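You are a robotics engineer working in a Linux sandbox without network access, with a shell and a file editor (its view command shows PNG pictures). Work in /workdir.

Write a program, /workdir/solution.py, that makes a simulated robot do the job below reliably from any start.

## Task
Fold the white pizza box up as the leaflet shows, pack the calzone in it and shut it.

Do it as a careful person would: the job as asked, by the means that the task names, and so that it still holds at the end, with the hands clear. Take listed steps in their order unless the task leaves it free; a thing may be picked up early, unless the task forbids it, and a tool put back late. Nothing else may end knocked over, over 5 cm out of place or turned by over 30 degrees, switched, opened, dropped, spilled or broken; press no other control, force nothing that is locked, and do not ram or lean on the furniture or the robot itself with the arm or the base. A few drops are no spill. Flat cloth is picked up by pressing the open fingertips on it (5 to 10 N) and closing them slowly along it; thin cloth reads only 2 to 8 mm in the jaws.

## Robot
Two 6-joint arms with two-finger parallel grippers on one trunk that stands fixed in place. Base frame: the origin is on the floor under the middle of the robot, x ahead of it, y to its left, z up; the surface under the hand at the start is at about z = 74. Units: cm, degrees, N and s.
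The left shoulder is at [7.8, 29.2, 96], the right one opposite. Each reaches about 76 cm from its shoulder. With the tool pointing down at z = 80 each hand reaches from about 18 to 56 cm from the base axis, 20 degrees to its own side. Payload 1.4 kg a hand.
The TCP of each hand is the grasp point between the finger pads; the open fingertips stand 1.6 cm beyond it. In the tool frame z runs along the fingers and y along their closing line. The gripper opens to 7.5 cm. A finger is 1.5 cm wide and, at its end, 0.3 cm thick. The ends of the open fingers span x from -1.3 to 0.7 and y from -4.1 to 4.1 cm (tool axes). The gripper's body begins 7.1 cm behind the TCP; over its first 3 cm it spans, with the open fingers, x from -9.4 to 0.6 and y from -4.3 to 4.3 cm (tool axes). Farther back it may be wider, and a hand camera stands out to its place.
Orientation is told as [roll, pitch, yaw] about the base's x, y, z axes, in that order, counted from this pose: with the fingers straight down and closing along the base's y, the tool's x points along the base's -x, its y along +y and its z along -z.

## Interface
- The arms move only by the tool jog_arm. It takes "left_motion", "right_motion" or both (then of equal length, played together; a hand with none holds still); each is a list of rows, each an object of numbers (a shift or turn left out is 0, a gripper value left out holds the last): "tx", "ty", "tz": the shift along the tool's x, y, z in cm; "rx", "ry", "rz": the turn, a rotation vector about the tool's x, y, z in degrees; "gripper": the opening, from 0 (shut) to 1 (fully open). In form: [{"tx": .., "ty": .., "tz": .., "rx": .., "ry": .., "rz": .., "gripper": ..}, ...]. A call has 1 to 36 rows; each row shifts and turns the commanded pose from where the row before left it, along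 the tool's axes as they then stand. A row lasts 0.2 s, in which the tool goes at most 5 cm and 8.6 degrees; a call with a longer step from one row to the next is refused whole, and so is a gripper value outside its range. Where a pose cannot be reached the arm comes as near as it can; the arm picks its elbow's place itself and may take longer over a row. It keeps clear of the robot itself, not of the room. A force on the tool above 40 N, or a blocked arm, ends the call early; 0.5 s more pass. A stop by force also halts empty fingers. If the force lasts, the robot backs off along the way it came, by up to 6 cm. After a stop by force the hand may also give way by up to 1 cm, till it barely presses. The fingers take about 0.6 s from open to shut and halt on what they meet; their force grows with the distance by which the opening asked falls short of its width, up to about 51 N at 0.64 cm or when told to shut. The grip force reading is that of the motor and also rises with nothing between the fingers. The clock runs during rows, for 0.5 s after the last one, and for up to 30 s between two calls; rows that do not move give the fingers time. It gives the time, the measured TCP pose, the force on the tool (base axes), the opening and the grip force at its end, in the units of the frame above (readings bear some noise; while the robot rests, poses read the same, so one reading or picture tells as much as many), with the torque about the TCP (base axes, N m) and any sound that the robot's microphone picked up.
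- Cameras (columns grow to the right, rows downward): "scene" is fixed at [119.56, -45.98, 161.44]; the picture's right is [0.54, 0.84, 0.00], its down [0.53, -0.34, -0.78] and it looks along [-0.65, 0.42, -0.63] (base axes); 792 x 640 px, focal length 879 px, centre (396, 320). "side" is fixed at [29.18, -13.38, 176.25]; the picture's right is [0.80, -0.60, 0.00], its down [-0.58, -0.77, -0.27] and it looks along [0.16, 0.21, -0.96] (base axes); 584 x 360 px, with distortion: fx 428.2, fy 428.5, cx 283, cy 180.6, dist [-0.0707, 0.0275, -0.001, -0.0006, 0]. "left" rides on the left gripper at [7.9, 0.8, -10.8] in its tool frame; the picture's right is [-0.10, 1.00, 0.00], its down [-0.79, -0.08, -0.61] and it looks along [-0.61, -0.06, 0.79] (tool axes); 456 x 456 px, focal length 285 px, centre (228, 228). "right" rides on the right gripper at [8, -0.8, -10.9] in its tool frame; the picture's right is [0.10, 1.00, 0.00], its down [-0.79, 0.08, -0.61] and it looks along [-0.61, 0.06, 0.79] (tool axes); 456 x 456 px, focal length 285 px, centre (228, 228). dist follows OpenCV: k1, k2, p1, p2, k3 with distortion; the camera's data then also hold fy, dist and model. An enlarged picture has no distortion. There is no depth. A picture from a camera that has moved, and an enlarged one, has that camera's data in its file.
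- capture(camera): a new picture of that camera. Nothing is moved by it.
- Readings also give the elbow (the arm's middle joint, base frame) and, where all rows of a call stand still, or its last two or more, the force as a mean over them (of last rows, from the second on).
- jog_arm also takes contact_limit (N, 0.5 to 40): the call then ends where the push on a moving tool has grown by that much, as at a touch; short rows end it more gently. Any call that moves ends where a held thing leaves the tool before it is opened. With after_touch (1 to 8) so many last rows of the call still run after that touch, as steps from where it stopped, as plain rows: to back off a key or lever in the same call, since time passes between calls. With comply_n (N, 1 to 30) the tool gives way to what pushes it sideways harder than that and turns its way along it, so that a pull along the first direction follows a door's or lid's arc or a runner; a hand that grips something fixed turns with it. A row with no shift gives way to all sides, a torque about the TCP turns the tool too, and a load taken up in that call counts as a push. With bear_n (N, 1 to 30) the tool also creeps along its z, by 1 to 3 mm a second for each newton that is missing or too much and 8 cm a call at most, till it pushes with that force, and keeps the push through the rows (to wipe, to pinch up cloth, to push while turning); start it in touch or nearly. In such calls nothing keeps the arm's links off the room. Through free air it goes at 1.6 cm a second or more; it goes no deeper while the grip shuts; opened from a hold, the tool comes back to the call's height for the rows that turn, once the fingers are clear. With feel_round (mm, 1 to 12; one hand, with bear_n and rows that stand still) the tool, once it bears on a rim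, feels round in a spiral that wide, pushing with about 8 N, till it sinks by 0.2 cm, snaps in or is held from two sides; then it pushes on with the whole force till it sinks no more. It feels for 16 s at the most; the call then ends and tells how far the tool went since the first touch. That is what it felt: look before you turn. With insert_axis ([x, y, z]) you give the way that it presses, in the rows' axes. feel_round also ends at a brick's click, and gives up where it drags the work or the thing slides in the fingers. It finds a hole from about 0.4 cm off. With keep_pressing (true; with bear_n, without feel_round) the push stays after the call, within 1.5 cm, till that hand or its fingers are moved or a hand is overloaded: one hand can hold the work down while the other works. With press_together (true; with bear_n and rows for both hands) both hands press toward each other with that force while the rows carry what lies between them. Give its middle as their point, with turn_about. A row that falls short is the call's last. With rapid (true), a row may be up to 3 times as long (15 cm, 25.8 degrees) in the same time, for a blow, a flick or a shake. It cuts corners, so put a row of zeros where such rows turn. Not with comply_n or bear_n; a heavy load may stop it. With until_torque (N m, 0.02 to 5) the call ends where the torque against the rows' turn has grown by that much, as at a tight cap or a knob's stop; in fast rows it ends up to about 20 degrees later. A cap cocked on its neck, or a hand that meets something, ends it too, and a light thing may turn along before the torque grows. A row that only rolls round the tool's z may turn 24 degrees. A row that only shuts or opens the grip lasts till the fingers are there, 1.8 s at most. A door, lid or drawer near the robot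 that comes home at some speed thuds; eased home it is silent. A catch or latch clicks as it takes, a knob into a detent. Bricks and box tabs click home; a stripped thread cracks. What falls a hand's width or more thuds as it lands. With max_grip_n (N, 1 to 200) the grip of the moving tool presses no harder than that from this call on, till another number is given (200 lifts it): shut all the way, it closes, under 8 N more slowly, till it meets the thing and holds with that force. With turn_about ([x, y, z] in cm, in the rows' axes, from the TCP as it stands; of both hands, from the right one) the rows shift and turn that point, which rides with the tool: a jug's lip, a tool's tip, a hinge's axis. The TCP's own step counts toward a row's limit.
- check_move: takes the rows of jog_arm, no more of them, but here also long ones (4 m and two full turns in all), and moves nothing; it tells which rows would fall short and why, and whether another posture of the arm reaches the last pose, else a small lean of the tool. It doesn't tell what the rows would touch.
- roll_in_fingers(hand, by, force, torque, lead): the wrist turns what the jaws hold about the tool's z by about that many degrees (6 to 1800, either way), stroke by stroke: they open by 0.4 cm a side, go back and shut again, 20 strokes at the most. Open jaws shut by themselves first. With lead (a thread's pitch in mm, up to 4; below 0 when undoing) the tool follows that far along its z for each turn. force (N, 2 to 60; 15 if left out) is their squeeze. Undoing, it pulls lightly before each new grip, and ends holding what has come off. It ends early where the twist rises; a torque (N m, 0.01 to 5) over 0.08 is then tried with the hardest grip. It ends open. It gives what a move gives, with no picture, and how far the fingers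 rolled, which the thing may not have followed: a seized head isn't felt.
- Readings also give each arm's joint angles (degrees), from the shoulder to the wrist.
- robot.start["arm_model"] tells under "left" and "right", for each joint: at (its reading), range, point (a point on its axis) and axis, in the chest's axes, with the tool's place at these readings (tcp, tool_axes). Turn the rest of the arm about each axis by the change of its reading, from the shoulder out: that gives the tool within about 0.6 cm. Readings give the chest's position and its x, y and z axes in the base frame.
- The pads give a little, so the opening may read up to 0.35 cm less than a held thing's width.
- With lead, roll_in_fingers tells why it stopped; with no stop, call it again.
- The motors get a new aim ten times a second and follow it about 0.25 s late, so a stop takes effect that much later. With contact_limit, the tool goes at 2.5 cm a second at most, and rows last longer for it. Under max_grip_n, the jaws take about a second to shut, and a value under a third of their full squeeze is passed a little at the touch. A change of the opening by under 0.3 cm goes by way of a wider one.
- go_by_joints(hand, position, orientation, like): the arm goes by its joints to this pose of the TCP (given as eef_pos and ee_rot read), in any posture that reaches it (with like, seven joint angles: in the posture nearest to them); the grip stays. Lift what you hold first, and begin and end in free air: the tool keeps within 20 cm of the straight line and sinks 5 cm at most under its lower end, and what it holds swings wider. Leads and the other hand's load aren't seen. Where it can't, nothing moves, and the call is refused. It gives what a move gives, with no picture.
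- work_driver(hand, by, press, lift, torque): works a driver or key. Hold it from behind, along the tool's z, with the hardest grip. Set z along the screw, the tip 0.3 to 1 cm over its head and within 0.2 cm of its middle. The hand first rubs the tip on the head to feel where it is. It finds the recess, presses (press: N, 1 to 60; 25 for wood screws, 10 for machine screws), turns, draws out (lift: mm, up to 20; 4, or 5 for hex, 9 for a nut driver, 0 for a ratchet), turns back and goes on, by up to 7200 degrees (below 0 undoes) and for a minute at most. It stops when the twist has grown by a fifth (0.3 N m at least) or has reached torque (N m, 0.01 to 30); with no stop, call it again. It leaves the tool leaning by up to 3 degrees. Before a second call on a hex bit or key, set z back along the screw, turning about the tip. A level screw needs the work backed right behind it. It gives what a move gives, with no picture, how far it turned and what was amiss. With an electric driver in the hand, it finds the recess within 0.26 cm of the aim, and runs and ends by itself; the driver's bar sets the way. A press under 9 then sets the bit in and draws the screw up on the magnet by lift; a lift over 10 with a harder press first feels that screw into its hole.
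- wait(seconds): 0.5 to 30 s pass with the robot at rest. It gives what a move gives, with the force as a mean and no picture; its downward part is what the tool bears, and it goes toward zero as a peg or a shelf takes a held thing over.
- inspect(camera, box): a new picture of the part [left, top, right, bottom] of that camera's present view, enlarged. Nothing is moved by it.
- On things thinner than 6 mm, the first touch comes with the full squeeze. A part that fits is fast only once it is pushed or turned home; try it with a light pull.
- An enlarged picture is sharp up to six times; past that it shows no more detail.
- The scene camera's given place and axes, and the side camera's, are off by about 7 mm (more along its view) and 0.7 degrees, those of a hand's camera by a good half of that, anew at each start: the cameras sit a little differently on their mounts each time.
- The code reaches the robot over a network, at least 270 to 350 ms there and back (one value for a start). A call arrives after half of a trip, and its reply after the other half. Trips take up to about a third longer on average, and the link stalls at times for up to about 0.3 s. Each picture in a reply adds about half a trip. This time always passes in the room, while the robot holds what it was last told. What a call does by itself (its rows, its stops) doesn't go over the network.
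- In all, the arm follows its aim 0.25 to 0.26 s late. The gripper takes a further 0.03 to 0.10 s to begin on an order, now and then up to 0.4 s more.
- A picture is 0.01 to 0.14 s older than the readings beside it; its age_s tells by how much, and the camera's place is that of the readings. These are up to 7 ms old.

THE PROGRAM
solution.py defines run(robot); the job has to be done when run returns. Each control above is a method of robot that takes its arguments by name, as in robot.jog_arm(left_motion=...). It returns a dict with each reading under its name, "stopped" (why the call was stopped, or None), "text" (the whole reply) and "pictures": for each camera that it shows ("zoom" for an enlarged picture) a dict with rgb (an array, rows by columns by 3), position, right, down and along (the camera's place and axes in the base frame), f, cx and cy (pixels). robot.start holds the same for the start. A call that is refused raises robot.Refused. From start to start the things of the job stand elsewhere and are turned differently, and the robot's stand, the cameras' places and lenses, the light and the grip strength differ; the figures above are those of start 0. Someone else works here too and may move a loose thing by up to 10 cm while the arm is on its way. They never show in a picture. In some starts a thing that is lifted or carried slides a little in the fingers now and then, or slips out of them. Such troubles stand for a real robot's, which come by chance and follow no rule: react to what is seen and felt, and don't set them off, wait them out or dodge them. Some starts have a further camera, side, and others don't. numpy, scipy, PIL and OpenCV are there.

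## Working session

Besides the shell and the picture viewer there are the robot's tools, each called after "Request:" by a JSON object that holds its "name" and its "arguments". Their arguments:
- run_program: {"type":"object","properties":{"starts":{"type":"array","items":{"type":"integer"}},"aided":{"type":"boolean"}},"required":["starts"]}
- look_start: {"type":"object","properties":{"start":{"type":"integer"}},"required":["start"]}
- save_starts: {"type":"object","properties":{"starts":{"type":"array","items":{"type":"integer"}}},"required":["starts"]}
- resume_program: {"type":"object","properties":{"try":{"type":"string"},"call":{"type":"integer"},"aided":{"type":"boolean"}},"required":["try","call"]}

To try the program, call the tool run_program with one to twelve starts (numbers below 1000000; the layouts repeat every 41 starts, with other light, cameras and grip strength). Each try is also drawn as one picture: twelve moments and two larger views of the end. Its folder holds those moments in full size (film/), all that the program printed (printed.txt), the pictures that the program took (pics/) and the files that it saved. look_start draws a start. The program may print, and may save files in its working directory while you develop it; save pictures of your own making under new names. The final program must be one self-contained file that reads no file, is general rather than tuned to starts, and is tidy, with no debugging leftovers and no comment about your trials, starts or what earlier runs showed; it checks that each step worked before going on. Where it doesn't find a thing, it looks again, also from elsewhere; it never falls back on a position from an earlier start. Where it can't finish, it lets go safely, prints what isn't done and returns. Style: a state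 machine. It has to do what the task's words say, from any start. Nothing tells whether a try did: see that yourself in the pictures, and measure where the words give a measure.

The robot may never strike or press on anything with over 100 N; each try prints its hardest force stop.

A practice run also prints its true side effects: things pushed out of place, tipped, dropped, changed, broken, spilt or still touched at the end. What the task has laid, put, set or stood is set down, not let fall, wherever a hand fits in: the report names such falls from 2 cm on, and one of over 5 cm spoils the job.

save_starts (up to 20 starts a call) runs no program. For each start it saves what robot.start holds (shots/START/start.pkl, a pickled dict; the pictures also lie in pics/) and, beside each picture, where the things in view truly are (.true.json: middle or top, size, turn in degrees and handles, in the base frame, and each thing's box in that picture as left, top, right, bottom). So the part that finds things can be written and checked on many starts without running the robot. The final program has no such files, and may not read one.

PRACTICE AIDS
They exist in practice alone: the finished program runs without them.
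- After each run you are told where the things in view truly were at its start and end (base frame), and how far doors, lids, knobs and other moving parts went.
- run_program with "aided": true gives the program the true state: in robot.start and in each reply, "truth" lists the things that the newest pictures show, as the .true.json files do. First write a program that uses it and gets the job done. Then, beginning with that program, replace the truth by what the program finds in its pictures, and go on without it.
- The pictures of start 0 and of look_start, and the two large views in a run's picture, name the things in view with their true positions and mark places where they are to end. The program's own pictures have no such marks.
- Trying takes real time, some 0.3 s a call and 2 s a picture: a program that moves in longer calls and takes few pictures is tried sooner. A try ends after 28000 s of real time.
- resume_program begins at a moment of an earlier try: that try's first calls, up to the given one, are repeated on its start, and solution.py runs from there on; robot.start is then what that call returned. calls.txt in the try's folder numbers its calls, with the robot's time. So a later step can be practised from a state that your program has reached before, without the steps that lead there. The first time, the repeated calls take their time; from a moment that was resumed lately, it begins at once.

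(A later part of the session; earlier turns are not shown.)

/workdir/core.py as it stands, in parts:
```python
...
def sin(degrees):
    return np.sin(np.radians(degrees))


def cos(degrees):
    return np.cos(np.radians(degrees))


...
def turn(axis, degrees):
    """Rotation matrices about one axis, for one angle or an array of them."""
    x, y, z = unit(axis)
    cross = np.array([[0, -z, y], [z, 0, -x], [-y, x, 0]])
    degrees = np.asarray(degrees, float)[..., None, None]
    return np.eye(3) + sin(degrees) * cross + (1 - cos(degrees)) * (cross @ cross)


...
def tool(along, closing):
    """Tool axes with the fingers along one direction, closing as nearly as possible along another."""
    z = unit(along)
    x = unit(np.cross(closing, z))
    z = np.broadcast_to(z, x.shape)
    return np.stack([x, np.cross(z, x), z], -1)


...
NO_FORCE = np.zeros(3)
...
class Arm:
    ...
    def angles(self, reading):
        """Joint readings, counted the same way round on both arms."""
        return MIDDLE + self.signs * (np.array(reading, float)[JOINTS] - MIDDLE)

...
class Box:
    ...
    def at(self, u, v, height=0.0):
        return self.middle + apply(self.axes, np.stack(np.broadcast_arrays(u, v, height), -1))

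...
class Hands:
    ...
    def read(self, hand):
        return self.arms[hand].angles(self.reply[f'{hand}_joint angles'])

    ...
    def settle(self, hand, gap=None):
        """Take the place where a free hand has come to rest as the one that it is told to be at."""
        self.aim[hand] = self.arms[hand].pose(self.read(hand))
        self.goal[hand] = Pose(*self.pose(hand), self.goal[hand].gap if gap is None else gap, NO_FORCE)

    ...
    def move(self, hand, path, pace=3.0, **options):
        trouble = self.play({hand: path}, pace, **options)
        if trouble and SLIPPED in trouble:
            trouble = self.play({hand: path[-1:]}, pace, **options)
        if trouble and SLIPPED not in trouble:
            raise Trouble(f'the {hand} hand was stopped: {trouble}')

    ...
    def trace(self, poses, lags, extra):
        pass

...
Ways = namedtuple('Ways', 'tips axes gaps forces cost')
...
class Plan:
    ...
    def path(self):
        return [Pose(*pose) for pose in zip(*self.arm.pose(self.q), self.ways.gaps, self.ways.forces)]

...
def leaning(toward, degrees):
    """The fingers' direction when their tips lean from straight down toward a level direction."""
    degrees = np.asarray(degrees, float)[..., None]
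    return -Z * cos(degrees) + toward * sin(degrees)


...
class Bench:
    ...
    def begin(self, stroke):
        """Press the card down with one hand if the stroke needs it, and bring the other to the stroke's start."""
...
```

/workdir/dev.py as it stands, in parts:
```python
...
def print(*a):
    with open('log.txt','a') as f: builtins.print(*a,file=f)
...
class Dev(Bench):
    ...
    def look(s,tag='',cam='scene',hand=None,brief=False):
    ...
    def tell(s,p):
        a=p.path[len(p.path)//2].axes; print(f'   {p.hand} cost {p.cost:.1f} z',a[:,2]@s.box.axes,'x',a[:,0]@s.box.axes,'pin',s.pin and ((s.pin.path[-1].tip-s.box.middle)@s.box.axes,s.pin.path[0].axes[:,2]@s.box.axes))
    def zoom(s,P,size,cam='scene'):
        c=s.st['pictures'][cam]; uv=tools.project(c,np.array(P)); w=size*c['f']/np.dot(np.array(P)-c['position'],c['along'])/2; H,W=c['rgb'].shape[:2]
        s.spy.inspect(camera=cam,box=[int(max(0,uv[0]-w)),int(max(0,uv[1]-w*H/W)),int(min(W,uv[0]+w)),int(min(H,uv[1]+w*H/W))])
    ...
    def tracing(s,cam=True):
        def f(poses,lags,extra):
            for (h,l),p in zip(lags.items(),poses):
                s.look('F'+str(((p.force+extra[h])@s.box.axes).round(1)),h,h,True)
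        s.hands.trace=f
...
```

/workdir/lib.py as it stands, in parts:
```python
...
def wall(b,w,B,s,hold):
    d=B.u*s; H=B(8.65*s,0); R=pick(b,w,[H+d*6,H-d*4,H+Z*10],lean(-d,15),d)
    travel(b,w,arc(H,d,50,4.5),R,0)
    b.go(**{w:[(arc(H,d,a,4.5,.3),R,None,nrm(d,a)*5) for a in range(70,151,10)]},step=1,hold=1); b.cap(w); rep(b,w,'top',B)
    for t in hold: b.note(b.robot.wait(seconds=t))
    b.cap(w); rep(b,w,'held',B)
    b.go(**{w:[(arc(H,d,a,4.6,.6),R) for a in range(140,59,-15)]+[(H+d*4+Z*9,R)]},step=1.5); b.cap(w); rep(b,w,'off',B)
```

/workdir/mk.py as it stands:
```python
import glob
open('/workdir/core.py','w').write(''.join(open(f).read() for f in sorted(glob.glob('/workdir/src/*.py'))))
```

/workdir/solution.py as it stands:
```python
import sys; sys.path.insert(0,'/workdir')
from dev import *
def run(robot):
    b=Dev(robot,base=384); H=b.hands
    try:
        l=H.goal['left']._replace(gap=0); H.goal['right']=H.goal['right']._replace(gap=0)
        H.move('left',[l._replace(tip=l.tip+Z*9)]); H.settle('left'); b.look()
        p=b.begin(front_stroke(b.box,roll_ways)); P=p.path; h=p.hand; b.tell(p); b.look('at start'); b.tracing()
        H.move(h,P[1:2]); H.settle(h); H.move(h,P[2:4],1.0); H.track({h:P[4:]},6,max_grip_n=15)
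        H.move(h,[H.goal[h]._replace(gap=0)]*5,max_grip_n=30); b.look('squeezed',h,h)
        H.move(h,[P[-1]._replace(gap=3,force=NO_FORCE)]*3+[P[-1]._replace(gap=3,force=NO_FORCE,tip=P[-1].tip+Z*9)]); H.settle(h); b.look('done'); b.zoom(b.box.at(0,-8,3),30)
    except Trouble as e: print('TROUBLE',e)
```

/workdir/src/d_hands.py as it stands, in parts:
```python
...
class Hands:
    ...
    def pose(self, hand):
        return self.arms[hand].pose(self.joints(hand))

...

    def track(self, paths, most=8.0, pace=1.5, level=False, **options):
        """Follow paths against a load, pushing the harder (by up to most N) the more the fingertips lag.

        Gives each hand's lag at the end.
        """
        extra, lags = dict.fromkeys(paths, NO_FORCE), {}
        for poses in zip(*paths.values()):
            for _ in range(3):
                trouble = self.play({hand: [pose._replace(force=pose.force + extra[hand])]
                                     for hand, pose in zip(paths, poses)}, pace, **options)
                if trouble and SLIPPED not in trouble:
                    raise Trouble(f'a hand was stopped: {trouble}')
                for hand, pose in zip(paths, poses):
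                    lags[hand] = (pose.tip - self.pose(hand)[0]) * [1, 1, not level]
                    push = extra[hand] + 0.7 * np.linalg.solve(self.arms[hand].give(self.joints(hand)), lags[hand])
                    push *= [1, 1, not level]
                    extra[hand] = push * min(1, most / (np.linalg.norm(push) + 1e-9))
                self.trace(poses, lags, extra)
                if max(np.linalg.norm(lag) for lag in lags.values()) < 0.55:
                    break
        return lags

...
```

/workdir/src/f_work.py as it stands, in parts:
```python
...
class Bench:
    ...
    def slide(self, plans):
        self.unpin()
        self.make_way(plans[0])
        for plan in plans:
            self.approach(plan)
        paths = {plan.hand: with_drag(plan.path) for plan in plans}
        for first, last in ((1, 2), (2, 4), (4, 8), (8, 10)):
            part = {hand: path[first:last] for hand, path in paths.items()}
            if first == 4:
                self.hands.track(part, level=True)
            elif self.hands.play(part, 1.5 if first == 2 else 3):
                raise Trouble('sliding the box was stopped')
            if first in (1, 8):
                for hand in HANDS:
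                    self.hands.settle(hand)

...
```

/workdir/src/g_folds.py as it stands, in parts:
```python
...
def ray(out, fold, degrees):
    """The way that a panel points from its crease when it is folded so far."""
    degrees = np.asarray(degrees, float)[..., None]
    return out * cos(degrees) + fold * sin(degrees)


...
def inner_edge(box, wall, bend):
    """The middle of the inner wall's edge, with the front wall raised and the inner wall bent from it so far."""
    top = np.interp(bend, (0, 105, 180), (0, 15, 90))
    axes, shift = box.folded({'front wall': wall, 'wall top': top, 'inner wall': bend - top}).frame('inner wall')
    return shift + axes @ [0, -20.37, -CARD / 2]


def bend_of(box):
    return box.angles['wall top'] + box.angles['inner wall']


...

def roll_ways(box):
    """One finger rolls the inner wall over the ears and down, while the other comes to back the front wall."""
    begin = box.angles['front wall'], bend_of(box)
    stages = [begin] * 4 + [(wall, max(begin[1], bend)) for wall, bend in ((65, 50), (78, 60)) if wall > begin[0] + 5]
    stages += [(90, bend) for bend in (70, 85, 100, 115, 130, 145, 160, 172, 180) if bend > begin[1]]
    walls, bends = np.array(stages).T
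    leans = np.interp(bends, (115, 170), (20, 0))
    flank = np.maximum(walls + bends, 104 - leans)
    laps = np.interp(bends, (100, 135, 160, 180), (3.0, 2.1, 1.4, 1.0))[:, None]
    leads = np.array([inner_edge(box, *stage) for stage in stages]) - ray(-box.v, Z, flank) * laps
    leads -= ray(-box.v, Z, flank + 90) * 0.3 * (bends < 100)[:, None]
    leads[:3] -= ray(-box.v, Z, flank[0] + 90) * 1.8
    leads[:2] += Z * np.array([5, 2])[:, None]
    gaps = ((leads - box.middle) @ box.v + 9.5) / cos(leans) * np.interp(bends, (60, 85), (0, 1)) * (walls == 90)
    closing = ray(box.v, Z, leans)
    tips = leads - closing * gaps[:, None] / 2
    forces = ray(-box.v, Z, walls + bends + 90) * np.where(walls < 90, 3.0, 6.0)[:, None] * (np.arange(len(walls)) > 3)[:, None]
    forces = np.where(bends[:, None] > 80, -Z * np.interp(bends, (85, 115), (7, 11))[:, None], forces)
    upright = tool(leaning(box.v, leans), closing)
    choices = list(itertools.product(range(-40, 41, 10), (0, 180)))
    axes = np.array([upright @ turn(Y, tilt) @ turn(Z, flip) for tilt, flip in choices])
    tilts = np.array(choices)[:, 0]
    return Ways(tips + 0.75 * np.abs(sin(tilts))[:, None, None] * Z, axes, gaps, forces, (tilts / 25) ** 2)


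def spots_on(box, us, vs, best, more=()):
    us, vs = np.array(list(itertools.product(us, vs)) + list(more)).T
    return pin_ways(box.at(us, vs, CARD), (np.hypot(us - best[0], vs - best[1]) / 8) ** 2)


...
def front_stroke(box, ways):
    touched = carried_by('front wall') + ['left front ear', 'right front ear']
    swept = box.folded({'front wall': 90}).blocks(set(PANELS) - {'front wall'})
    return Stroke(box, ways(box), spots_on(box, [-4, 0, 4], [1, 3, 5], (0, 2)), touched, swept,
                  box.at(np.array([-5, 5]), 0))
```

Request:
{"name": "resume_program", "arguments": {"try": "042_start22", "call": 384, "aided": true}}

```text
start 22: the program ran to its end; ended at 897 s after 61 calls; force stops 0; side effects: none; picture: runs/049_start22/film.png
truly, at the start (base frame, cm): white pizza box middle [38.5, 2.6, 74.1], turned 48.0 degrees; calzone middle [62.6, -18.0, 76.7], turned -144.0 degrees; white pizza box inside top [38.4, 2.7, 74.3], turned 48.0 degrees; white pizza box back wall middle [29.8, 10.5, 74.1], turned to -0.0 degrees (shut 90.0, open 0.0); white pizza box right back ear middle [37.4, 18.9, 74.1], turned to 0.0 degrees (shut 90.0, open 0.0); white pizza box lid middle [21.4, 18.1, 74.1], turned to 0.0 degrees (shut 90.0, open 0.0); white pizza box right lid wing middle [28.1, 26.0, 74.1], turned to 0.0 degrees (shut 90.0, open 0.0); white pizza box left back ear middle [22.2, 2.1, 74.1], turned to 0.0 degrees (shut 90.0, open 0.0); white pizza box right side middle [46.1, 11.0, 74.1], turned to 0.0 degrees (shut 90.0, open 0.0); white pizza box left lid wing middle [14.2, 10.7, 74.1], turned to 0.0 degrees (shut 90.0, open 0.0); white pizza box left side middle [30.9, -5.8, 74.1], turned to 0.0 degrees (shut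 90.0, open 0.0); white pizza box left front ear middle [39.6, -13.7, 74.1], turned to -0.0 degrees (shut 90.0, open 0.0); white pizza box lid flap middle [13.4, 25.4, 74.1], turned to 0.0 degrees (shut 90.0, open 0.0); white pizza box front wall middle [47.3, -5.4, 74.1], turned to -0.0 degrees (shut 90.0, open 0.0); white pizza box right front ear middle [54.8, 3.1, 74.1], turned to -0.0 degrees (shut 90.0, open 0.0); white pizza box wall top middle [49.5, -7.4, 74.1], turned to -0.0 degrees (shut 90.0, open 0.0)
truly, at the end (base frame, cm): white pizza box middle [38.8, 2.6, 74.1], turned 38.0 degrees; calzone middle [62.6, -18.0, 76.7], turned -144.0 degrees; white pizza box inside top [38.7, 2.8, 74.3], turned 38.0 degrees; white pizza box inner wall middle [45.0, -5.3, 80.0], turned to 76.0 degrees (shut 90.0, open 0.0); white pizza box right back ear middle [38.1, 13.0, 76.9], turned to 95.3 degrees (shut 90.0, open 0.0); white pizza box left back ear middle [28.8, 6.0, 76.9], turned to 91.5 degrees (shut 90.0, open 0.0); white pizza box back wall middle [31.5, 12.0, 74.1], turned to 0.0 degrees (shut 90.0, open 0.0); white pizza box wall top middle [46.4, -7.2, 78.7], turned to 29.1 degrees (shut 90.0, open 0.0); white pizza box right side middle [45.7, 8.0, 76.8], turned to 88.0 degrees (shut 90.0, open 0.0); white pizza box left side middle [31.9, -2.7, 76.8], turned to 88.0 degrees (shut 90.0, open 0.0); white pizza box front wall middle [45.4, -5.9, 76.3], turned to 52.2 degrees (shut 90.0, open 0.0); white pizza box left front ear middle [39.6, -7.9, 76.9], turned to 89.2 degrees (shut 90.0, open 0.0); white pizza box right front ear middle [48.8, -0.8, 76.9], turned to 89.2 degrees (shut 90.0, open 0.0); white pizza box lid middle [24.6, 20.9, 74.1],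 turned to -0.0 degrees (shut 90.0, open 0.0); white pizza box right lid wing middle [32.5, 27.5, 74.2], turned to 0.1 degrees (shut 90.0, open 0.0); white pizza box left lid wing middle [16.3, 14.9, 74.2], turned to 0.1 degrees (shut 90.0, open 0.0)
truly, parts that move: white pizza box back wall turns from 90 (shut) to 0 (open) degrees: -0 at the start, -0 to 0.1 on the way, 0 at the end; white pizza box right back ear turns from 90 (shut) to 0 (open) degrees: 0 at the start, 0 to 95.6 on the way, 95.3 at the end; white pizza box lid turns from 90 (shut) to 0 (open) degrees: 0 at the start, 0 to 0 on the way, -0 at the end; white pizza box right lid wing turns from 90 (shut) to 0 (open) degrees: 0 at the start, 0 to 0.1 on the way, 0.1 at the end; white pizza box left back ear turns from 90 (shut) to 0 (open) degrees: 0 at the start, 0 to 92 on the way, 91.5 at the end; white pizza box right side turns from 90 (shut) to 0 (open) degrees: 0 at the start, 0 to 88 on the way, 88 at the end; white pizza box left lid wing turns from 90 (shut) to 0 (open) degrees: 0 at the start, 0 to 0.1 on the way, 0.1 at the end; white pizza box left side turns from 90 (shut) to 0 (open) degrees: 0 at the start, 0 to 88 on the way, 88 at the end
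```

```bash
cd /workdir; ./lg
```

```text
/workdir/runs/049_start22
#385 t834   box(38.1,3.8,39.5,0) fw=52 wt=5 iw=29 ls=84 lfe=93 lbe=92 rs=85 rfe=93 rbe=96
#387 t836   box(38.0,3.9,39.2,0) fw=51 wt=5 iw=29 ls=84 lfe=93 lbe=92 rs=85 rfe=93 rbe=96
   right cost 0.6 z [ 0.34  0.32 -0.88] x [-0.94  0.12 -0.32] pin (array([-0.  ,  3.  ,  0.47]), array([ 0.03, -0.34, -0.94]))
#392 t846 at start  box(38.0,3.9,39.2,0) fw=51 wt=5 iw=29 ls=84 lfe=93 lbe=92 rs=85 rfe=93 rbe=96
#396 F[-0.5  1.4  0.7] tip [ -0.4 -10.2   7.3] lag [ 0.4 -0.9  0.8] fw=76 
#398 F[-0.5  0.3  1.6] tip [ -0.4 -10.2   7.7] lag [ 0.4 -0.8  0.4] fw=75 
#400 F[-0.5 -0.3  2. ] tip [ -0.2 -10.5   7.9] lag [ 0.2 -0.5  0.2] fw=73 
#402 F[-0.4  0.2  1.2] tip [-0.  -9.9  7.9] lag [0.  1.  0.2] fw=78 
#404 F[-0.4  0.7  1.5] tip [-0.  -9.4  7.9] lag [0.  0.5 0.2] fw=81 
#406 F[-0.3  1.2 -1.8] tip [-0.1 -7.9  7.3] lag [0.1 0.3 0.1] fw=91 wt=10 iw=43 
#408 F[-0.1 -0.5 -3.2] tip [-0.1 -8.4  6.5] lag [0.1 0.3 0.1] wt=14 iw=54 
#410 F[-0.  -0.4 -5.3] tip [-0.1 -8.2  5.6] lag [0.1 0.1 0. ] wt=17 iw=75 
#412 F[-0.4 -0.4 -5.3] tip [-0.4 -8.1  3.9] lag [0.4 0.1 0.9] fw=87 iw=107 lfe=89 rfe=90 
#414 F[-0.6 -0.4 -5. ] tip [-0.5 -8.1  3.8] lag [0.5 0.1 1. ] iw=108 
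#416 F[-0.8 -0.3 -5.1] tip [-0.5 -8.1  3.8] lag [0.5 0.2 1. ]  
#418 F[-0.9 -0.4 -5.1] tip [-0.7 -7.8  2.8] lag [ 0.7 -0.1  1.2] fw=90 wt=14 iw=122 
#420 F[-0.9 -0.5 -5.1] tip [-0.7 -7.9  2.7] lag [ 0.7 -0.   1.3]  
#422 F[-1.  -0.5 -5.1] tip [-0.7 -7.9  2.8] lag [ 0.7 -0.   1.2]  
  !! 423 ['stopped in row 2 (right hand): the held thing left the tool; the commanded pose is now the measured one']
#424 F[-0.6 -0.6 -5.1] tip [-0.6 -7.8  2.7] lag [0. 0. 0.] iw=126 
#426 F[-0.3 -0.4 -5. ] tip [-0.6 -8.   2.5] lag [0.7 0.1 0.6] wt=14 iw=128 
#428 F[-0.1 -0.4 -5. ] tip [-0.7 -7.9  2.5] lag [ 0.7 -0.   0.7]  
#430 F[ 1.  -0.5 -6.1] tip [-0.6 -8.1  2.3] lag [ 0.7 -0.1 -0. ] wt=23 iw=127 
#432 F[ 1.9 -0.5 -6.8] tip [-0.6 -8.2  2.2] lag [ 0.7 -0.   0.1] wt=25 
  !! 433 ['stopped in row 1 (right hand): the held thing left the tool; the commanded pose is now the measured one']
#434 F[ 2.8 -0.5 -7.4] tip [-0.6 -8.1  2.2] lag [0. 0. 0.] wt=27 
#436 F[ 4.1 -0.8 -9.2] tip [-0.6 -8.2  2.1] lag [ 0.5 -0.3 -0.3] wt=35 iw=125 
#438 F[ 4.5 -0.9 -9.5] tip [-0.5 -8.4  1.7] lag [ 0.3 -0.   0.1] wt=43 iw=123 
#440 F[ 4.7 -0.9 -9.7] tip [-0.4 -8.7  1.5] lag [ 0.1 -0.  -0. ] wt=51 
#442 t892 squeezed r tip(-0.4 -9.0 1.2) goal(-0.3 -8.7 1.5) F(-1 0 7) g0.86 box(38.3,3.9,39.7,0) fw=90 wt=58 iw=121 ls=88 lfe=90 lbe=92 rs=88 rfe=90 rbe=96
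#444 t896 done  box(38.8,2.6,37.7,0) fw=52 wt=29 iw=76 ls=88 lfe=89 lbe=92 rs=88 rfe=89 rbe=95
```

```bash
cd /workdir; sed -i 's/base=384/base=402/' solution.py; python3 - <<'E'
s=open('/workdir/src/g_folds.py').read()
s=s.replace("np.interp(bends, (85, 115), (7, 11))","np.interp(bends, (85, 150, 180), (6, 7, 10))")
open('/workdir/src/g_folds.py','w').write(s)
E
python3 mk.py
```

```text
(no output)
```

Request:
{"name": "resume_program", "arguments": {"try": "047_start22", "call": 402, "aided": true}}

```text
start 22: the program ran to its end; ended at 914 s after 71 calls; force stops 0; side effects: takeout box is still touched; picture: runs/050_start22/film.png
truly, at the start (base frame, cm): white pizza box middle [38.5, 2.6, 74.1], turned 48.0 degrees; calzone middle [62.6, -18.0, 76.7], turned -144.0 degrees; white pizza box inside top [38.4, 2.7, 74.3], turned 48.0 degrees; white pizza box back wall middle [29.8, 10.5, 74.1], turned to -0.0 degrees (shut 90.0, open 0.0); white pizza box right back ear middle [37.4, 18.9, 74.1], turned to 0.0 degrees (shut 90.0, open 0.0); white pizza box lid middle [21.4, 18.1, 74.1], turned to 0.0 degrees (shut 90.0, open 0.0); white pizza box right lid wing middle [28.1, 26.0, 74.1], turned to 0.0 degrees (shut 90.0, open 0.0); white pizza box left back ear middle [22.2, 2.1, 74.1], turned to 0.0 degrees (shut 90.0, open 0.0); white pizza box right side middle [46.1, 11.0, 74.1], turned to 0.0 degrees (shut 90.0, open 0.0); white pizza box left lid wing middle [14.2, 10.7, 74.1], turned to 0.0 degrees (shut 90.0, open 0.0); white pizza box left side middle [30.9, -5.8, 74.1], turned to 0.0 degrees (shut 90.0, open 0.0); white pizza box left front ear middle [39.6, -13.7, 74.1], turned to -0.0 degrees (shut 90.0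, open 0.0); white pizza box lid flap middle [13.4, 25.4, 74.1], turned to 0.0 degrees (shut 90.0, open 0.0); white pizza box front wall middle [47.3, -5.4, 74.1], turned to -0.0 degrees (shut 90.0, open 0.0); white pizza box right front ear middle [54.8, 3.1, 74.1], turned to -0.0 degrees (shut 90.0, open 0.0); white pizza box wall top middle [49.5, -7.4, 74.1], turned to -0.0 degrees (shut 90.0, open 0.0)
truly, at the end (base frame, cm): white pizza box middle [37.9, 4.1, 74.1], turned 40.0 degrees; calzone middle [62.6, -18.0, 76.7], turned -144.0 degrees; white pizza box inside top [37.8, 4.2, 74.3], turned 40.0 degrees; white pizza box inner wall middle [45.0, -4.4, 81.3], turned to 39.8 degrees (shut 90.0, open 0.0); white pizza box right back ear middle [36.9, 14.4, 76.8], turned to 95.5 degrees (shut 90.0, open 0.0); white pizza box wall top middle [45.9, -5.4, 78.7], turned to 29.0 degrees (shut 90.0, open 0.0); white pizza box left back ear middle [27.9, 7.1, 76.8], turned to 91.8 degrees (shut 90.0, open 0.0); white pizza box back wall middle [30.3, 13.2, 74.1], turned to 0.1 degrees (shut 90.0, open 0.0); white pizza box right side middle [44.6, 9.7, 76.8], turned to 89.2 degrees (shut 90.0, open 0.0); white pizza box front wall middle [44.8, -4.2, 76.3], turned to 52.6 degrees (shut 90.0, open 0.0); white pizza box left side middle [31.3, -1.5, 76.8], turned to 89.2 degrees (shut 90.0, open 0.0); white pizza box left front ear middle [39.0, -6.2, 76.8], turned to 93.7 degrees (shut 90.0, open 0.0); white pizza box right front ear middle [47.9, 1.2, 76.8], turned to 93.4 degrees (shut 90.0, open 0.0); white pizza box lid middle [23.1, 21.9, 74.2], turned to -0.1 degrees (shut 90.0, open 0.0); white pizza box right lid wing middle [30.8, 28.7, 74.2], turned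 to 0.1 degrees (shut 90.0, open 0.0); white pizza box left lid wing middle [15.0, 15.6, 74.2], turned to 0.1 degrees (shut 90.0, open 0.0)
truly, parts that move: white pizza box back wall turns from 90 (shut) to 0 (open) degrees: -0 at the start, -0 to 0.1 on the way, 0.1 at the end; white pizza box right back ear turns from 90 (shut) to 0 (open) degrees: 0 at the start, 0 to 95.6 on the way, 95.5 at the end; white pizza box lid turns from 90 (shut) to 0 (open) degrees: 0 at the start, -0.1 to 0 on the way, -0.1 at the end; white pizza box right lid wing turns from 90 (shut) to 0 (open) degrees: 0 at the start, 0 to 0.1 on the way, 0.1 at the end; white pizza box left back ear turns from 90 (shut) to 0 (open) degrees: 0 at the start, 0 to 92 on the way, 91.8 at the end; white pizza box right side turns from 90 (shut) to 0 (open) degrees: 0 at the start, 0 to 89.8 on the way, 89.2 at the end; white pizza box left lid wing turns from 90 (shut) to 0 (open) degrees: 0 at the start, 0 to 0.1 on the way, 0.1 at the end; white pizza box left side turns from 90 (shut) to 0 (open) degrees: 0 at the start, 0 to 89.8 on the way, 89.2 at the end
```

```bash
cd /workdir; ./lg
```

```text
/workdir/runs/050_start22
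#403 t842   box(38.0,3.8,39.5,0) fw=52 wt=18 iw=40 ls=86 lfe=94 lbe=92 rs=88 rfe=93 rbe=96
#405 t844   box(37.9,4.0,39.2,0) fw=52 wt=18 iw=40 ls=86 lfe=94 lbe=92 rs=88 rfe=93 rbe=96
   right cost 0.6 z [ 0.34  0.32 -0.88] x [-0.94  0.12 -0.32] pin (array([-0.  ,  3.  ,  0.47]), array([ 0.03, -0.34, -0.94]))
#410 t855 at start  box(37.9,4.0,39.2,0) fw=52 wt=18 iw=40 ls=86 lfe=94 lbe=92 rs=88 rfe=93 rbe=96
#414 F[-0.4  1.2  0.2] tip [-0.4 -9.8  7.2] lag [ 0.4 -0.9  0.8] fw=70 wt=19 iw=42 
#416 F[-0.7  0.1  1.7] tip [ -0.4 -10.    7.4] lag [ 0.4 -0.8  0.6] fw=68 
#418 F[-0.5 -0.4  1.9] tip [ -0.3 -10.4   7.8] lag [ 0.3 -0.4  0.2] fw=65 
#420 F[0.  0.  1.1] tip [-0.3 -9.6  8. ] lag [0.3 0.7 0.1] fw=68 
#422 F[0.4 0.6 1.2] tip [-0.3 -9.3  7.9] lag [0.3 0.4 0.2] fw=70 
#424 F[ 0.6  0.8 -1.9] tip [-0.3 -7.7  7.1] lag [0.3 0.2 0.3] fw=82 wt=23 iw=51 
#426 F[ 1.3 -0.6 -3. ] tip [-0.2 -8.5  6.6] lag [ 0.2  0.4 -0.1] fw=80 wt=25 iw=57 
#428 F[ 2.8  0.2 -6.1] tip [-0.2 -8.4  6.5] lag [ 0.2  0.3 -0.9] fw=78 wt=27 
#430 F[ 4.2  1.1 -8.8] tip [-0.2 -8.5  6.5] lag [ 0.2  0.4 -0.9] fw=77 wt=28 
#432 F[  4.2   1.5 -10.2] tip [-0.2 -8.5  6.5] lag [ 0.2  0.4 -0.9]  
#434 F[  3.5   2.1 -10.9] tip [-0.2 -9.4  6. ] lag [ 0.2  1.4 -1.2] fw=53 wt=44 iw=70 
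#436 F[  3.1   3.6 -10.1] tip [ -0.2 -10.7   4.9] lag [ 0.2  2.7 -0.1] fw=44 wt=52 iw=71 ls=89 rs=89 
#438 F[ 2.7  4.4 -9.6] tip [ -0.2 -10.6   4.9] lag [ 0.2  2.6 -0.1]  
#440 F[  2.6   4.  -10.3] tip [ -0.2 -10.3   5. ] lag [ 0.2  2.4 -1.1] fw=47 iw=70 lfe=113 rfe=112 
#442 F[  2.5   3.8 -10.6] tip [ -0.3 -10.3   5. ] lag [ 0.2  2.4 -1. ] lfe=114 rfe=114 
#444 F[  2.5   3.7 -10.7] tip [ -0.3 -10.3   4.9] lag [ 0.3  2.4 -1. ] lfe=115 rfe=115 
#446 F[  2.6   2.8 -11.6] tip [ -0.3 -10.    5.1] lag [ 0.2  1.9 -1.9] fw=49 lfe=127 rfe=127 
#448 F[  2.6   2.4 -11.8] tip [ -0.3 -10.1   5.1] lag [ 0.2  2.  -2. ] lfe=130 rfe=130 
#450 F[  2.5   2.2 -11.9] tip [ -0.3 -10.1   5.1] lag [ 0.1  2.  -2. ] lfe=132 rfe=132 
#452 F[  2.6   1.4 -13.3] tip [-0.3 -9.6  5.2] lag [ 0.1  1.3 -2.9] lfe=133 rfe=133 
#454 F[  2.5   1.1 -13.3] tip [-0.2 -9.8  5.2] lag [ 0.1  1.4 -2.9]  
#456 F[  2.5   1.  -13.3] tip [-0.2 -9.7  5.2] lag [ 0.1  1.4 -2.9]  
#458 F[  2.6   0.5 -14.6] tip [-0.4 -9.4  4.8] lag [ 0.3  0.7 -3. ]  
#460 F[  2.6   0.4 -14.6] tip [-0.4 -9.4  4.8] lag [ 0.2  0.7 -3. ]  
#462 F[  2.6   0.3 -14.6] tip [-0.4 -9.4  4.8] lag [ 0.3  0.7 -3. ]  
#464 F[  2.6   0.1 -15.4] tip [-0.4 -9.4  4.8] lag [ 0.2  0.4 -3.3] lfe=133 rfe=133 
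#466 F[  2.6   0.  -15.4] tip [-0.4 -9.3  4.7] lag [ 0.2  0.3 -3.3]  
#468 F[  2.5  -0.  -15.4] tip [-0.4 -9.3  4.7] lag [ 0.2  0.3 -3.3]  
#470 t909 squeezed r tip(-0.2 -9.0 4.8) goal(-0.2 -9.0 1.5) F(-9 1 31) g0.0 box(37.9,4.1,39.9,0) fw=48 wt=52 iw=70 ls=89 lfe=123 lbe=92 rs=89 rfe=123 rbe=96
#472 t912 done  box(37.9,4.1,39.9,0) fw=53 wt=29 iw=40 ls=89 lfe=94 lbe=92 rs=89 rfe=93 rbe=96
```

```bash
cd /workdir; python3 - <<'E'
s=open('src/g_folds.py').read()
a=s.index('def roll_ways'); b=s.index('def spots_on')
s=s[:a]+'''def roll_ways(box):
    """One finger rolls the inner wall over the ears and down, while the other comes to back the front wall."""
    flank = max(box.angles['front wall'] + bend_of(box), 80)
    touch = inner_edge(box, box.angles['front wall'], bend_of(box)) - ray(-box.v, Z, flank) * 2.4
    clear = touch - ray(-box.v, Z, flank + 90) * 1.8
    # The leading fingertip's v and height, the lean of the tool, and the push inward and downward.
    vs, heights, leans, inward, downward = np.array([
        (-9.3, 7.6, 25, 2.5, 0), (-7.7, 7.5, 25, 3.5, 1), (-6.9, 6.7, 25, 3.5, 4), (-6.4, 5.7, 25, 3, 7),
        (-6.2, 4.7, 22, 1.5, 7), (-6.3, 3.7, 16, 0, 7), (-6.7, 2.8, 10, 0, 7), (-7.3, 2.1, 4, 0, 8),
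        (-7.9, 1.7, 0, 0, 9), (-8.3, 1.5, 0, 0, 10)]).T
    leads = np.concatenate([[clear + Z * 5, clear + Z * 2, clear, touch], box.at(0, vs, heights)])
    leans = np.r_[[leans[0]] * 4, leans]
    gaps = np.r_[[0] * 6, (vs[2:] + 9.4) / cos(leans[6:])]
    closing = ray(box.v, Z, leans)
    tips = leads - closing * gaps[:, None] / 2
    forces = np.concatenate([np.zeros((4, 3)), box.v * inward[:, None] - Z * downward[:, None]])
    upright = tool(leaning(box.v, leans), closing)
    choices = list(itertools.product(range(-40, 41, 10), (0, 180)))
    axes = np.array([upright @ turn(Y, tilt) @ turn(Z, flip) for tilt, flip in choices])
    tilts = np.array(choices)[:, 0]
    return Ways(tips + 0.75 * np.abs(sin(tilts))[:, None, None] * Z, axes, gaps, forces, (tilts / 25) ** 2)


'''+s[b:]
open('src/g_folds.py','w').write(s)
E
python3 mk.py
cat > solution.py <<'E'
import sys; sys.path.insert(0,'/workdir')
from dev import *
def run(robot):
    b=Dev(robot,base=472); H=b.hands
    try:
        l=H.goal['left']._replace(gap=0); H.goal['right']=H.goal['right']._replace(gap=0)
        H.move('left',[l._replace(tip=l.tip+Z*9)]); H.settle('left'); b.look()
        p=b.begin(front_stroke(b.box,roll_ways)); P=p.path; h=p.hand; b.tell(p); b.look('at start'); b.tracing()
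        H.move(h,P[1:2]); H.settle(h); H.move(h,P[2:4],1.0)
        for q in P[4:]:
            H.move(h,[q,q],1.0,max_grip_n=20); H.trace([q],{h:0},{h:0})
        H.move(h,[H.goal[h]._replace(gap=0)]*5,max_grip_n=30); b.look('squeezed',h,h)
        H.move(h,[P[-1]._replace(gap=3,force=NO_FORCE)]*3+[P[-1]._replace(gap=3,force=NO_FORCE,tip=P[-1].tip+Z*9)]); H.settle(h); b.look('done'); b.zoom(b.box.at(0,-8,3),30)
    except Trouble as e: print('TROUBLE',e)
E
```

```text
(no output)
```

Request:
{"name": "resume_program", "arguments": {"try": "050_start22", "call": 472, "aided": true}}

```text
start 22: the program ran to its end; ended at 955 s after 35 calls; force stops 0; side effects: takeout box is still touched; picture: runs/051_start22/film.png
truly, at the start (base frame, cm): white pizza box middle [38.5, 2.6, 74.1], turned 48.0 degrees; calzone middle [62.6, -18.0, 76.7], turned -144.0 degrees; white pizza box inside top [38.4, 2.7, 74.3], turned 48.0 degrees; white pizza box back wall middle [29.8, 10.5, 74.1], turned to -0.0 degrees (shut 90.0, open 0.0); white pizza box right back ear middle [37.4, 18.9, 74.1], turned to 0.0 degrees (shut 90.0, open 0.0); white pizza box lid middle [21.4, 18.1, 74.1], turned to 0.0 degrees (shut 90.0, open 0.0); white pizza box right lid wing middle [28.1, 26.0, 74.1], turned to 0.0 degrees (shut 90.0, open 0.0); white pizza box left back ear middle [22.2, 2.1, 74.1], turned to 0.0 degrees (shut 90.0, open 0.0); white pizza box right side middle [46.1, 11.0, 74.1], turned to 0.0 degrees (shut 90.0, open 0.0); white pizza box left lid wing middle [14.2, 10.7, 74.1], turned to 0.0 degrees (shut 90.0, open 0.0); white pizza box left side middle [30.9, -5.8, 74.1], turned to 0.0 degrees (shut 90.0, open 0.0); white pizza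 box left front ear middle [39.6, -13.7, 74.1], turned to -0.0 degrees (shut 90.0, open 0.0); white pizza box lid flap middle [13.4, 25.4, 74.1], turned to 0.0 degrees (shut 90.0, open 0.0); white pizza box front wall middle [47.3, -5.4, 74.1], turned to -0.0 degrees (shut 90.0, open 0.0); white pizza box right front ear middle [54.8, 3.1, 74.1], turned to -0.0 degrees (shut 90.0, open 0.0); white pizza box wall top middle [49.5, -7.4, 74.1], turned to -0.0 degrees (shut 90.0, open 0.0)
truly, at the end (base frame, cm): white pizza box middle [37.4, 4.6, 74.1], turned 40.0 degrees; calzone middle [62.6, -18.0, 76.7], turned -144.0 degrees; white pizza box inside top [37.3, 4.7, 74.3], turned 40.0 degrees; white pizza box inner wall middle [44.3, -3.7, 81.0], turned to 48.4 degrees (shut 90.0, open 0.0); white pizza box right back ear middle [36.2, 14.8, 76.7], turned to 95.4 degrees (shut 90.0, open 0.0); white pizza box left back ear middle [27.4, 7.7, 76.7], turned to 91.7 degrees (shut 90.0, open 0.0); white pizza box wall top middle [45.3, -4.9, 78.7], turned to 29.2 degrees (shut 90.0, open 0.0); white pizza box back wall middle [29.8, 13.7, 74.1], turned to 0.1 degrees (shut 90.0, open 0.0); white pizza box right side middle [44.0, 10.1, 76.8], turned to 91.4 degrees (shut 90.0, open 0.0); white pizza box left side middle [30.8, -0.9, 76.8], turned to 91.5 degrees (shut 90.0, open 0.0); white pizza box front wall middle [44.3, -3.7, 76.3], turned to 52.7 degrees (shut 90.0, open 0.0); white pizza box left front ear middle [38.7, -5.8, 76.7], turned to 89.1 degrees (shut 90.0, open 0.0); white pizza box right front ear middle [47.4, 1.4, 76.7], turned to 89.0 degrees (shut 90.0, open 0.0); white pizza box lid middle [22.5, 22.4, 74.2], turned to -0.1 degrees (shut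 90.0, open 0.0); white pizza box right lid wing middle [30.2, 29.2, 74.2], turned to 0.1 degrees (shut 90.0, open 0.0); white pizza box left lid wing middle [14.4, 16.0, 74.2], turned to 0.1 degrees (shut 90.0, open 0.0)
truly, parts that move: white pizza box back wall turns from 90 (shut) to 0 (open) degrees: -0 at the start, -0 to 0.1 on the way, 0.1 at the end; white pizza box right back ear turns from 90 (shut) to 0 (open) degrees: 0 at the start, 0 to 95.6 on the way, 95.4 at the end; white pizza box lid turns from 90 (shut) to 0 (open) degrees: 0 at the start, -0.1 to 0 on the way, -0.1 at the end; white pizza box right lid wing turns from 90 (shut) to 0 (open) degrees: 0 at the start, 0 to 0.1 on the way, 0.1 at the end; white pizza box left back ear turns from 90 (shut) to 0 (open) degrees: 0 at the start, 0 to 91.9 on the way, 91.7 at the end; white pizza box right side turns from 90 (shut) to 0 (open) degrees: 0 at the start, 0 to 91.4 on the way, 91.4 at the end; white pizza box left lid wing turns from 90 (shut) to 0 (open) degrees: 0 at the start, 0 to 0.1 on the way, 0.1 at the end; white pizza box left side turns from 90 (shut) to 0 (open) degrees: 0 at the start, 0 to 91.5 on the way, 91.5 at the end
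```

```bash
cd /workdir; ./lg
```

```text
/workdir/runs/051_start22
#473 t913   box(37.9,4.1,39.9,0) fw=53 wt=29 iw=40 ls=89 lfe=94 lbe=92 rs=89 rfe=93 rbe=96
#475 t915   box(37.3,4.6,39.7,0) fw=52 wt=29 iw=40 ls=89 lfe=94 lbe=92 rs=89 rfe=93 rbe=96
   right cost 0.6 z [ 0.34  0.4  -0.85] x [-0.94  0.14 -0.31] pin (array([-0.  ,  3.  ,  0.47]), array([ 0.03, -0.34, -0.94]))
#480 t923 at start  box(37.3,4.6,39.7,0) fw=52 wt=29 iw=40 ls=89 lfe=94 lbe=92 rs=89 rfe=93 rbe=96
#484 F[-0.   2.5  0. ] tip [-0.2 -8.6  7.5] lag [ 0.2 -0.7  0.4] fw=71 wt=31 iw=43 
#486 F[-0.   3.5 -1. ] tip [-0.3 -6.5  7.2] lag [ 0.3 -1.2  0.6] fw=84 wt=33 iw=44 
#488 F[-0.   3.5 -4. ] tip [-0.3 -6.4  6.1] lag [ 0.3 -1.7  0.2] fw=68 wt=49 iw=68 
#490 F[ 0.  3. -7.] tip [-0.4 -6.4  6. ] lag [ 0.4 -1.5 -0.8] iw=70 ls=90 rs=90 
#492 F[ 0.   1.5 -7. ] tip [-0.3 -6.3  6.1] lag [ 0.3 -1.5 -1.8]  
#494 F[ 0.  0. -7.] tip [-0.3 -6.4  5.7] lag [ 0.3 -1.4 -2.2] fw=70 wt=48 iw=71 
#496 F[ 0.  0. -7.] tip [-0.4 -6.5  5.5] lag [ 0.4 -1.5 -2.7] fw=70 wt=47 iw=73 
#498 F[ 0.  0. -8.] tip [-0.3 -6.8  5.3] lag [ 0.3 -1.6 -3. ] fw=71 wt=45 iw=75 
#500 F[ 0.  0. -9.] tip [-0.4 -7.   5. ] lag [ 0.4 -1.7 -3.1] fw=72 wt=44 iw=77 
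#502 F[  0.   0. -10.] tip [-0.3 -7.2  5. ] lag [ 0.3 -1.7 -3.3] fw=73 wt=42 iw=79 
#504 t951 squeezed r tip(-0.3 -7.6 4.8) goal(-0.0 -8.8 1.8) F(-8 2 27) g0.0 box(37.3,4.6,39.7,0) fw=75 wt=38 iw=84 ls=91 lfe=95 lbe=92 rs=91 rfe=94 rbe=95
#506 t954 done  box(37.4,4.6,39.9,0) fw=53 wt=29 iw=48 ls=92 lfe=89 lbe=92 rs=91 rfe=89 rbe=95
```

```bash
cd /workdir; python3 - <<'E'
s=open('src/g_folds.py').read()
a=s.index('def roll_ways'); b=s.index('def spots_on')
s=s[:a]+'''def roll_ways(box):
    """One finger rolls the inner wall over the ears and down, while the other backs the front wall."""
    flank = max(box.angles['front wall'] + bend_of(box), 80)
    touch = inner_edge(box, box.angles['front wall'], bend_of(box)) - ray(-box.v, Z, flank) * 2.3
    clear = touch - ray(-box.v, Z, flank + 90) * 1.8
    # The leading fingertip's v and height, the lean of the tool, and the push inward and downward.
    vs, heights, leans, inward, downward = np.array([
        (-9.0, 7.8, 30, 1.5, 0), (-7.2, 7.5, 30, 2, 1), (-5.9, 6.8, 30, 3, 3), (-5.7, 5.8, 30, 3, 6),
        (-5.7, 4.7, 26, 3, 6), (-6.0, 3.7, 19, 3, 6), (-6.6, 2.8, 11, 3, 6), (-7.3, 2.1, 4, 3, 7),
        (-7.9, 1.7, 0, 3, 8), (-8.3, 1.5, 0, 3, 9)]).T
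    leads = np.concatenate([[clear + Z * 5, clear + Z * 2, clear, touch], box.at(0, vs, heights)])
    leans = np.r_[[leans[0]] * 4, leans]
    gaps = np.r_[[4.1] * 6, (vs[2:] + 9.4) / cos(leans[6:])]
    closing = ray(box.v, Z, leans)
    tips = leads - closing * gaps[:, None] / 2
    forces = np.concatenate([np.zeros((4, 3)), box.v * inward[:, None] - Z * downward[:, None]])
    upright = tool(leaning(box.v, leans), closing)
    choices = list(itertools.product(range(-40, 41, 10), (0, 180)))
    axes = np.array([upright @ turn(Y, tilt) @ turn(Z, flip) for tilt, flip in choices])
    tilts = np.array(choices)[:, 0]
    return Ways(tips + 0.75 * np.abs(sin(tilts))[:, None, None] * Z, axes, gaps, forces, (tilts / 25) ** 2)


'''+s[b:]
open('src/g_folds.py','w').write(s)
s=open('src/d_hands.py').read()
s=s.replace("def track(self, paths, most=8.0, pace=1.5, level=False, **options):","def track(self, paths, most=8.0, pace=1.5, free=NO_FORCE, **options):")
s=s.replace("""        Gives each hand's lag at the end.
        \"\"\"
        extra, lags""","""        Along the direction free the paths' own force is kept. Gives each hand's lag at the end.
        \"\"\"
        across = np.eye(3) - np.outer(free, free)
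        extra, lags""")
s=s.replace("(pose.tip - self.pose(hand)[0]) * [1, 1, not level]","across @ (pose.tip - self.pose(hand)[0])")
s=s.replace("push *= [1, 1, not level]","push = across @ push")
open('src/d_hands.py','w').write(s)
s=open('src/f_work.py').read()
s=s.replace("self.hands.track(part, level=True)","self.hands.track(part, free=Z)")
open('src/f_work.py','w').write(s)
E
python3 mk.py
cat > solution.py <<'E'
import sys; sys.path.insert(0,'/workdir')
from dev import *
def run(robot):
    b=Dev(robot,base=472); H=b.hands
    try:
        l=H.goal['left']._replace(gap=0); H.goal['right']=H.goal['right']._replace(gap=0)
        H.move('left',[l._replace(tip=l.tip+Z*9)]); H.settle('left'); b.look()
        p=b.begin(front_stroke(b.box,roll_ways)); P=p.path; h=p.hand; b.tell(p); b.look('at start'); b.tracing()
        H.move(h,P[1:2]); H.settle(h); H.move(h,P[2:4],1.0)
        H.track({h:P[4:]},7,free=b.box.v,max_grip_n=20)
        H.move(h,[H.goal[h]._replace(gap=0)]*5,max_grip_n=30); b.look('squeezed',h,h)
        H.move(h,[P[-1]._replace(gap=3,force=NO_FORCE)]*3+[P[-1]._replace(gap=3,force=NO_FORCE,tip=P[-1].tip+Z*9)]); H.settle(h); b.look('done'); b.zoom(b.box.at(0,-8,3),30)
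    except Trouble as e: print('TROUBLE',e)
E
```

```text
(no output)
```

Request:
{"name": "resume_program", "arguments": {"try": "050_start22", "call": 472, "aided": true}}

```text
start 22: the program ran to its end; ended at 960 s after 43 calls; force stops 0; side effects: none; picture: runs/052_start22/film.png
truly, at the start (base frame, cm): white pizza box middle [38.5, 2.6, 74.1], turned 48.0 degrees; calzone middle [62.6, -18.0, 76.7], turned -144.0 degrees; white pizza box inside top [38.4, 2.7, 74.3], turned 48.0 degrees; white pizza box back wall middle [29.8, 10.5, 74.1], turned to -0.0 degrees (shut 90.0, open 0.0); white pizza box right back ear middle [37.4, 18.9, 74.1], turned to 0.0 degrees (shut 90.0, open 0.0); white pizza box lid middle [21.4, 18.1, 74.1], turned to 0.0 degrees (shut 90.0, open 0.0); white pizza box right lid wing middle [28.1, 26.0, 74.1], turned to 0.0 degrees (shut 90.0, open 0.0); white pizza box left back ear middle [22.2, 2.1, 74.1], turned to 0.0 degrees (shut 90.0, open 0.0); white pizza box right side middle [46.1, 11.0, 74.1], turned to 0.0 degrees (shut 90.0, open 0.0); white pizza box left lid wing middle [14.2, 10.7, 74.1], turned to 0.0 degrees (shut 90.0, open 0.0); white pizza box left side middle [30.9, -5.8, 74.1], turned to 0.0 degrees (shut 90.0, open 0.0); white pizza box left front ear middle [39.6, -13.7, 74.1], turned to -0.0 degrees (shut 90.0, open 0.0); white pizza box lid flap middle [13.4, 25.4, 74.1], turned to 0.0 degrees (shut 90.0, open 0.0); white pizza box front wall middle [47.3, -5.4, 74.1], turned to -0.0 degrees (shut 90.0, open 0.0); white pizza box right front ear middle [54.8, 3.1, 74.1], turned to -0.0 degrees (shut 90.0, open 0.0); white pizza box wall top middle [49.5, -7.4, 74.1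], turned to -0.0 degrees (shut 90.0, open 0.0)
truly, at the end (base frame, cm): white pizza box middle [37.0, 4.2, 74.2], turned 38.0 degrees; calzone middle [62.6, -18.0, 76.7], turned -144.0 degrees; white pizza box inside top [36.9, 4.3, 74.3], turned 38.0 degrees; white pizza box inner wall middle [43.1, -3.7, 80.1], turned to 66.7 degrees (shut 90.0, open 0.0); white pizza box right back ear middle [36.4, 14.5, 76.8], turned to 95.3 degrees (shut 90.0, open 0.0); white pizza box left back ear middle [27.1, 7.6, 76.8], turned to 91.5 degrees (shut 90.0, open 0.0); white pizza box back wall middle [29.8, 13.6, 74.2], turned to -0.0 degrees (shut 90.0, open 0.0); white pizza box wall top middle [44.6, -5.6, 78.7], turned to 36.2 degrees (shut 90.0, open 0.0); white pizza box right side middle [43.9, 9.5, 76.8], turned to 89.2 degrees (shut 90.0, open 0.0); white pizza box left side middle [30.1, -1.1, 76.8], turned to 89.1 degrees (shut 90.0, open 0.0); white pizza box front wall middle [43.6, -4.4, 76.3], turned to 52.9 degrees (shut 90.0, open 0.0); white pizza box left front ear middle [37.9, -6.3, 76.8], turned to 89.3 degrees (shut 90.0, open 0.0); white pizza box right front ear middle [47.0, 0.7, 76.8], turned to 89.3 degrees (shut 90.0, open 0.0); white pizza box lid middle [22.9, 22.5, 74.1], turned to 0.0 degrees (shut 90.0, open 0.0); white pizza box right lid wing middle [30.8, 29.1, 74.2], turned to 0.1 degrees (shut 90.0, open 0.0); white pizza box left lid wing middle [14.6, 16.5, 74.2], turned to 0.1 degrees (shut 90.0, open 0.0)
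truly, parts that move: white pizza box back wall turns from 90 (shut) to 0 (open) degrees: -0 at the start, -0 to 0.1 on the way, -0 at the end; white pizza box right back ear turns from 90 (shut) to 0 (open) degrees: 0 at the start, 0 to 95.5 on the way, 95.3 at the end; white pizza box lid turns from 90 (shut) to 0 (open) degrees: 0 at the start, -0.1 to 0 on the way, 0 at the end; white pizza box right lid wing turns from 90 (shut) to 0 (open) degrees: 0 at the start, 0 to 0.1 on the way, 0.1 at the end; white pizza box left back ear turns from 90 (shut) to 0 (open) degrees: 0 at the start, 0 to 91.8 on the way, 91.5 at the end; white pizza box right side turns from 90 (shut) to 0 (open) degrees: 0 at the start, 0 to 89.2 on the way, 89.2 at the end; white pizza box left lid wing turns from 90 (shut) to 0 (open) degrees: 0 at the start, 0 to 0.1 on the way, 0.1 at the end; white pizza box left side turns from 90 (shut) to 0 (open) degrees: 0 at the start, 0 to 89.2 on the way, 89.1 at the end
```

```bash
cd /workdir; ./lg
```

```text
/workdir/runs/052_start22
#473 t913   box(37.9,4.1,39.9,0) fw=53 wt=29 iw=40 ls=89 lfe=94 lbe=92 rs=89 rfe=93 rbe=96
#475 t915   box(37.2,4.7,39.7,0) fw=52 wt=29 iw=40 ls=89 lfe=94 lbe=92 rs=89 rfe=93 rbe=96
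   right cost 0.6 z [ 0.34  0.47 -0.81] x [-0.94  0.17 -0.3 ] pin (array([-0.  ,  3.  ,  0.47]), array([ 0.03, -0.34, -0.94]))
#480 t923 at start  box(37.2,4.7,39.7,0) fw=52 wt=29 iw=40 ls=89 lfe=94 lbe=92 rs=89 rfe=93 rbe=96
#484 F[-0.2  1.5  1.2] tip [ -0.2 -10.6   6.4] lag [ 0.2 -0.1  0.6] fw=69 wt=31 iw=42 
#486 F[-0.2  1.5  1.6] tip [ -0.1 -10.5   6.8] lag [ 0.1 -0.3  0.2] fw=68 
#488 F[-0.2  2.   0.9] tip [-0.2 -8.5  6.5] lag [ 0.2 -0.5  0.2] fw=80 
#490 F[ 0.6  3.  -2.2] tip [-0.2 -7.3  6.4] lag [ 0.2 -0.3 -0.3] fw=91 wt=29 iw=40 
#492 F[ 0.   3.  -3.5] tip [-0.2 -7.4  4.3] lag [ 0.2 -0.2  0.7] wt=44 iw=58 
#494 F[-0.5  3.  -1.8] tip [-0.2 -7.4  4.3] lag [ 0.2 -0.2  0.7]  
#496 F[-1.1  3.  -0.1] tip [-0.2 -7.3  4.2] lag [ 0.2 -0.2  0.8]  
#498 F[-0.6  3.  -0.5] tip [-0.2 -7.2  4.1] lag [ 0.2 -0.4 -0.1] wt=45 iw=63 
#500 F[ 0.1  3.  -1.7] tip [-0.2 -7.5  3.7] lag [ 0.2 -0.2 -0.3] wt=52 iw=70 
  !! 501 ['stopped in row 2 (right hand): the held thing left the tool; the commanded pose is now the measured one']
#502 F[ 0.9  3.  -3.2] tip [-0.1 -7.8  3.2] lag [0. 0. 0.] wt=60 iw=81 
  !! 503 ['stopped in row 2 (right hand): the held thing left the tool; the commanded pose is now the measured one']
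#504 F[ 1.8  3.  -6.1] tip [-0.  -8.3  2.9] lag [0. 0. 0.] fw=88 wt=65 iw=93 lfe=90 rfe=90 
#506 F[ 2.4  3.  -7.1] tip [-0.  -8.1  2.5] lag [ 0.1 -0.3 -0.3] fw=90 iw=94 
  !! 507 ['stopped in row 1 (right hand): the held thing left the tool; the commanded pose is now the measured one']
#508 F[ 2.   3.  -7.3] tip [ 0.1 -8.8  1.7] lag [0. 0. 0.] iw=109 
#510 F[ 1.7  3.  -7.8] tip [ 0.1 -8.5  1.6] lag [-0.1 -0.5  0.1] wt=64 iw=113 
#512 t955 squeezed r tip(0.1 -8.7 1.5) goal(0.1 -9.1 1.8) F(-2 -3 7) g0.84 box(37.0,4.8,39.7,0) fw=90 wt=64 iw=115 ls=89 lfe=90 lbe=92 rs=89 rfe=90 rbe=95
#514 t959 done  box(37.0,4.2,37.7,0) fw=53 wt=36 iw=67 ls=89 lfe=89 lbe=92 rs=89 rfe=89 rbe=95
```

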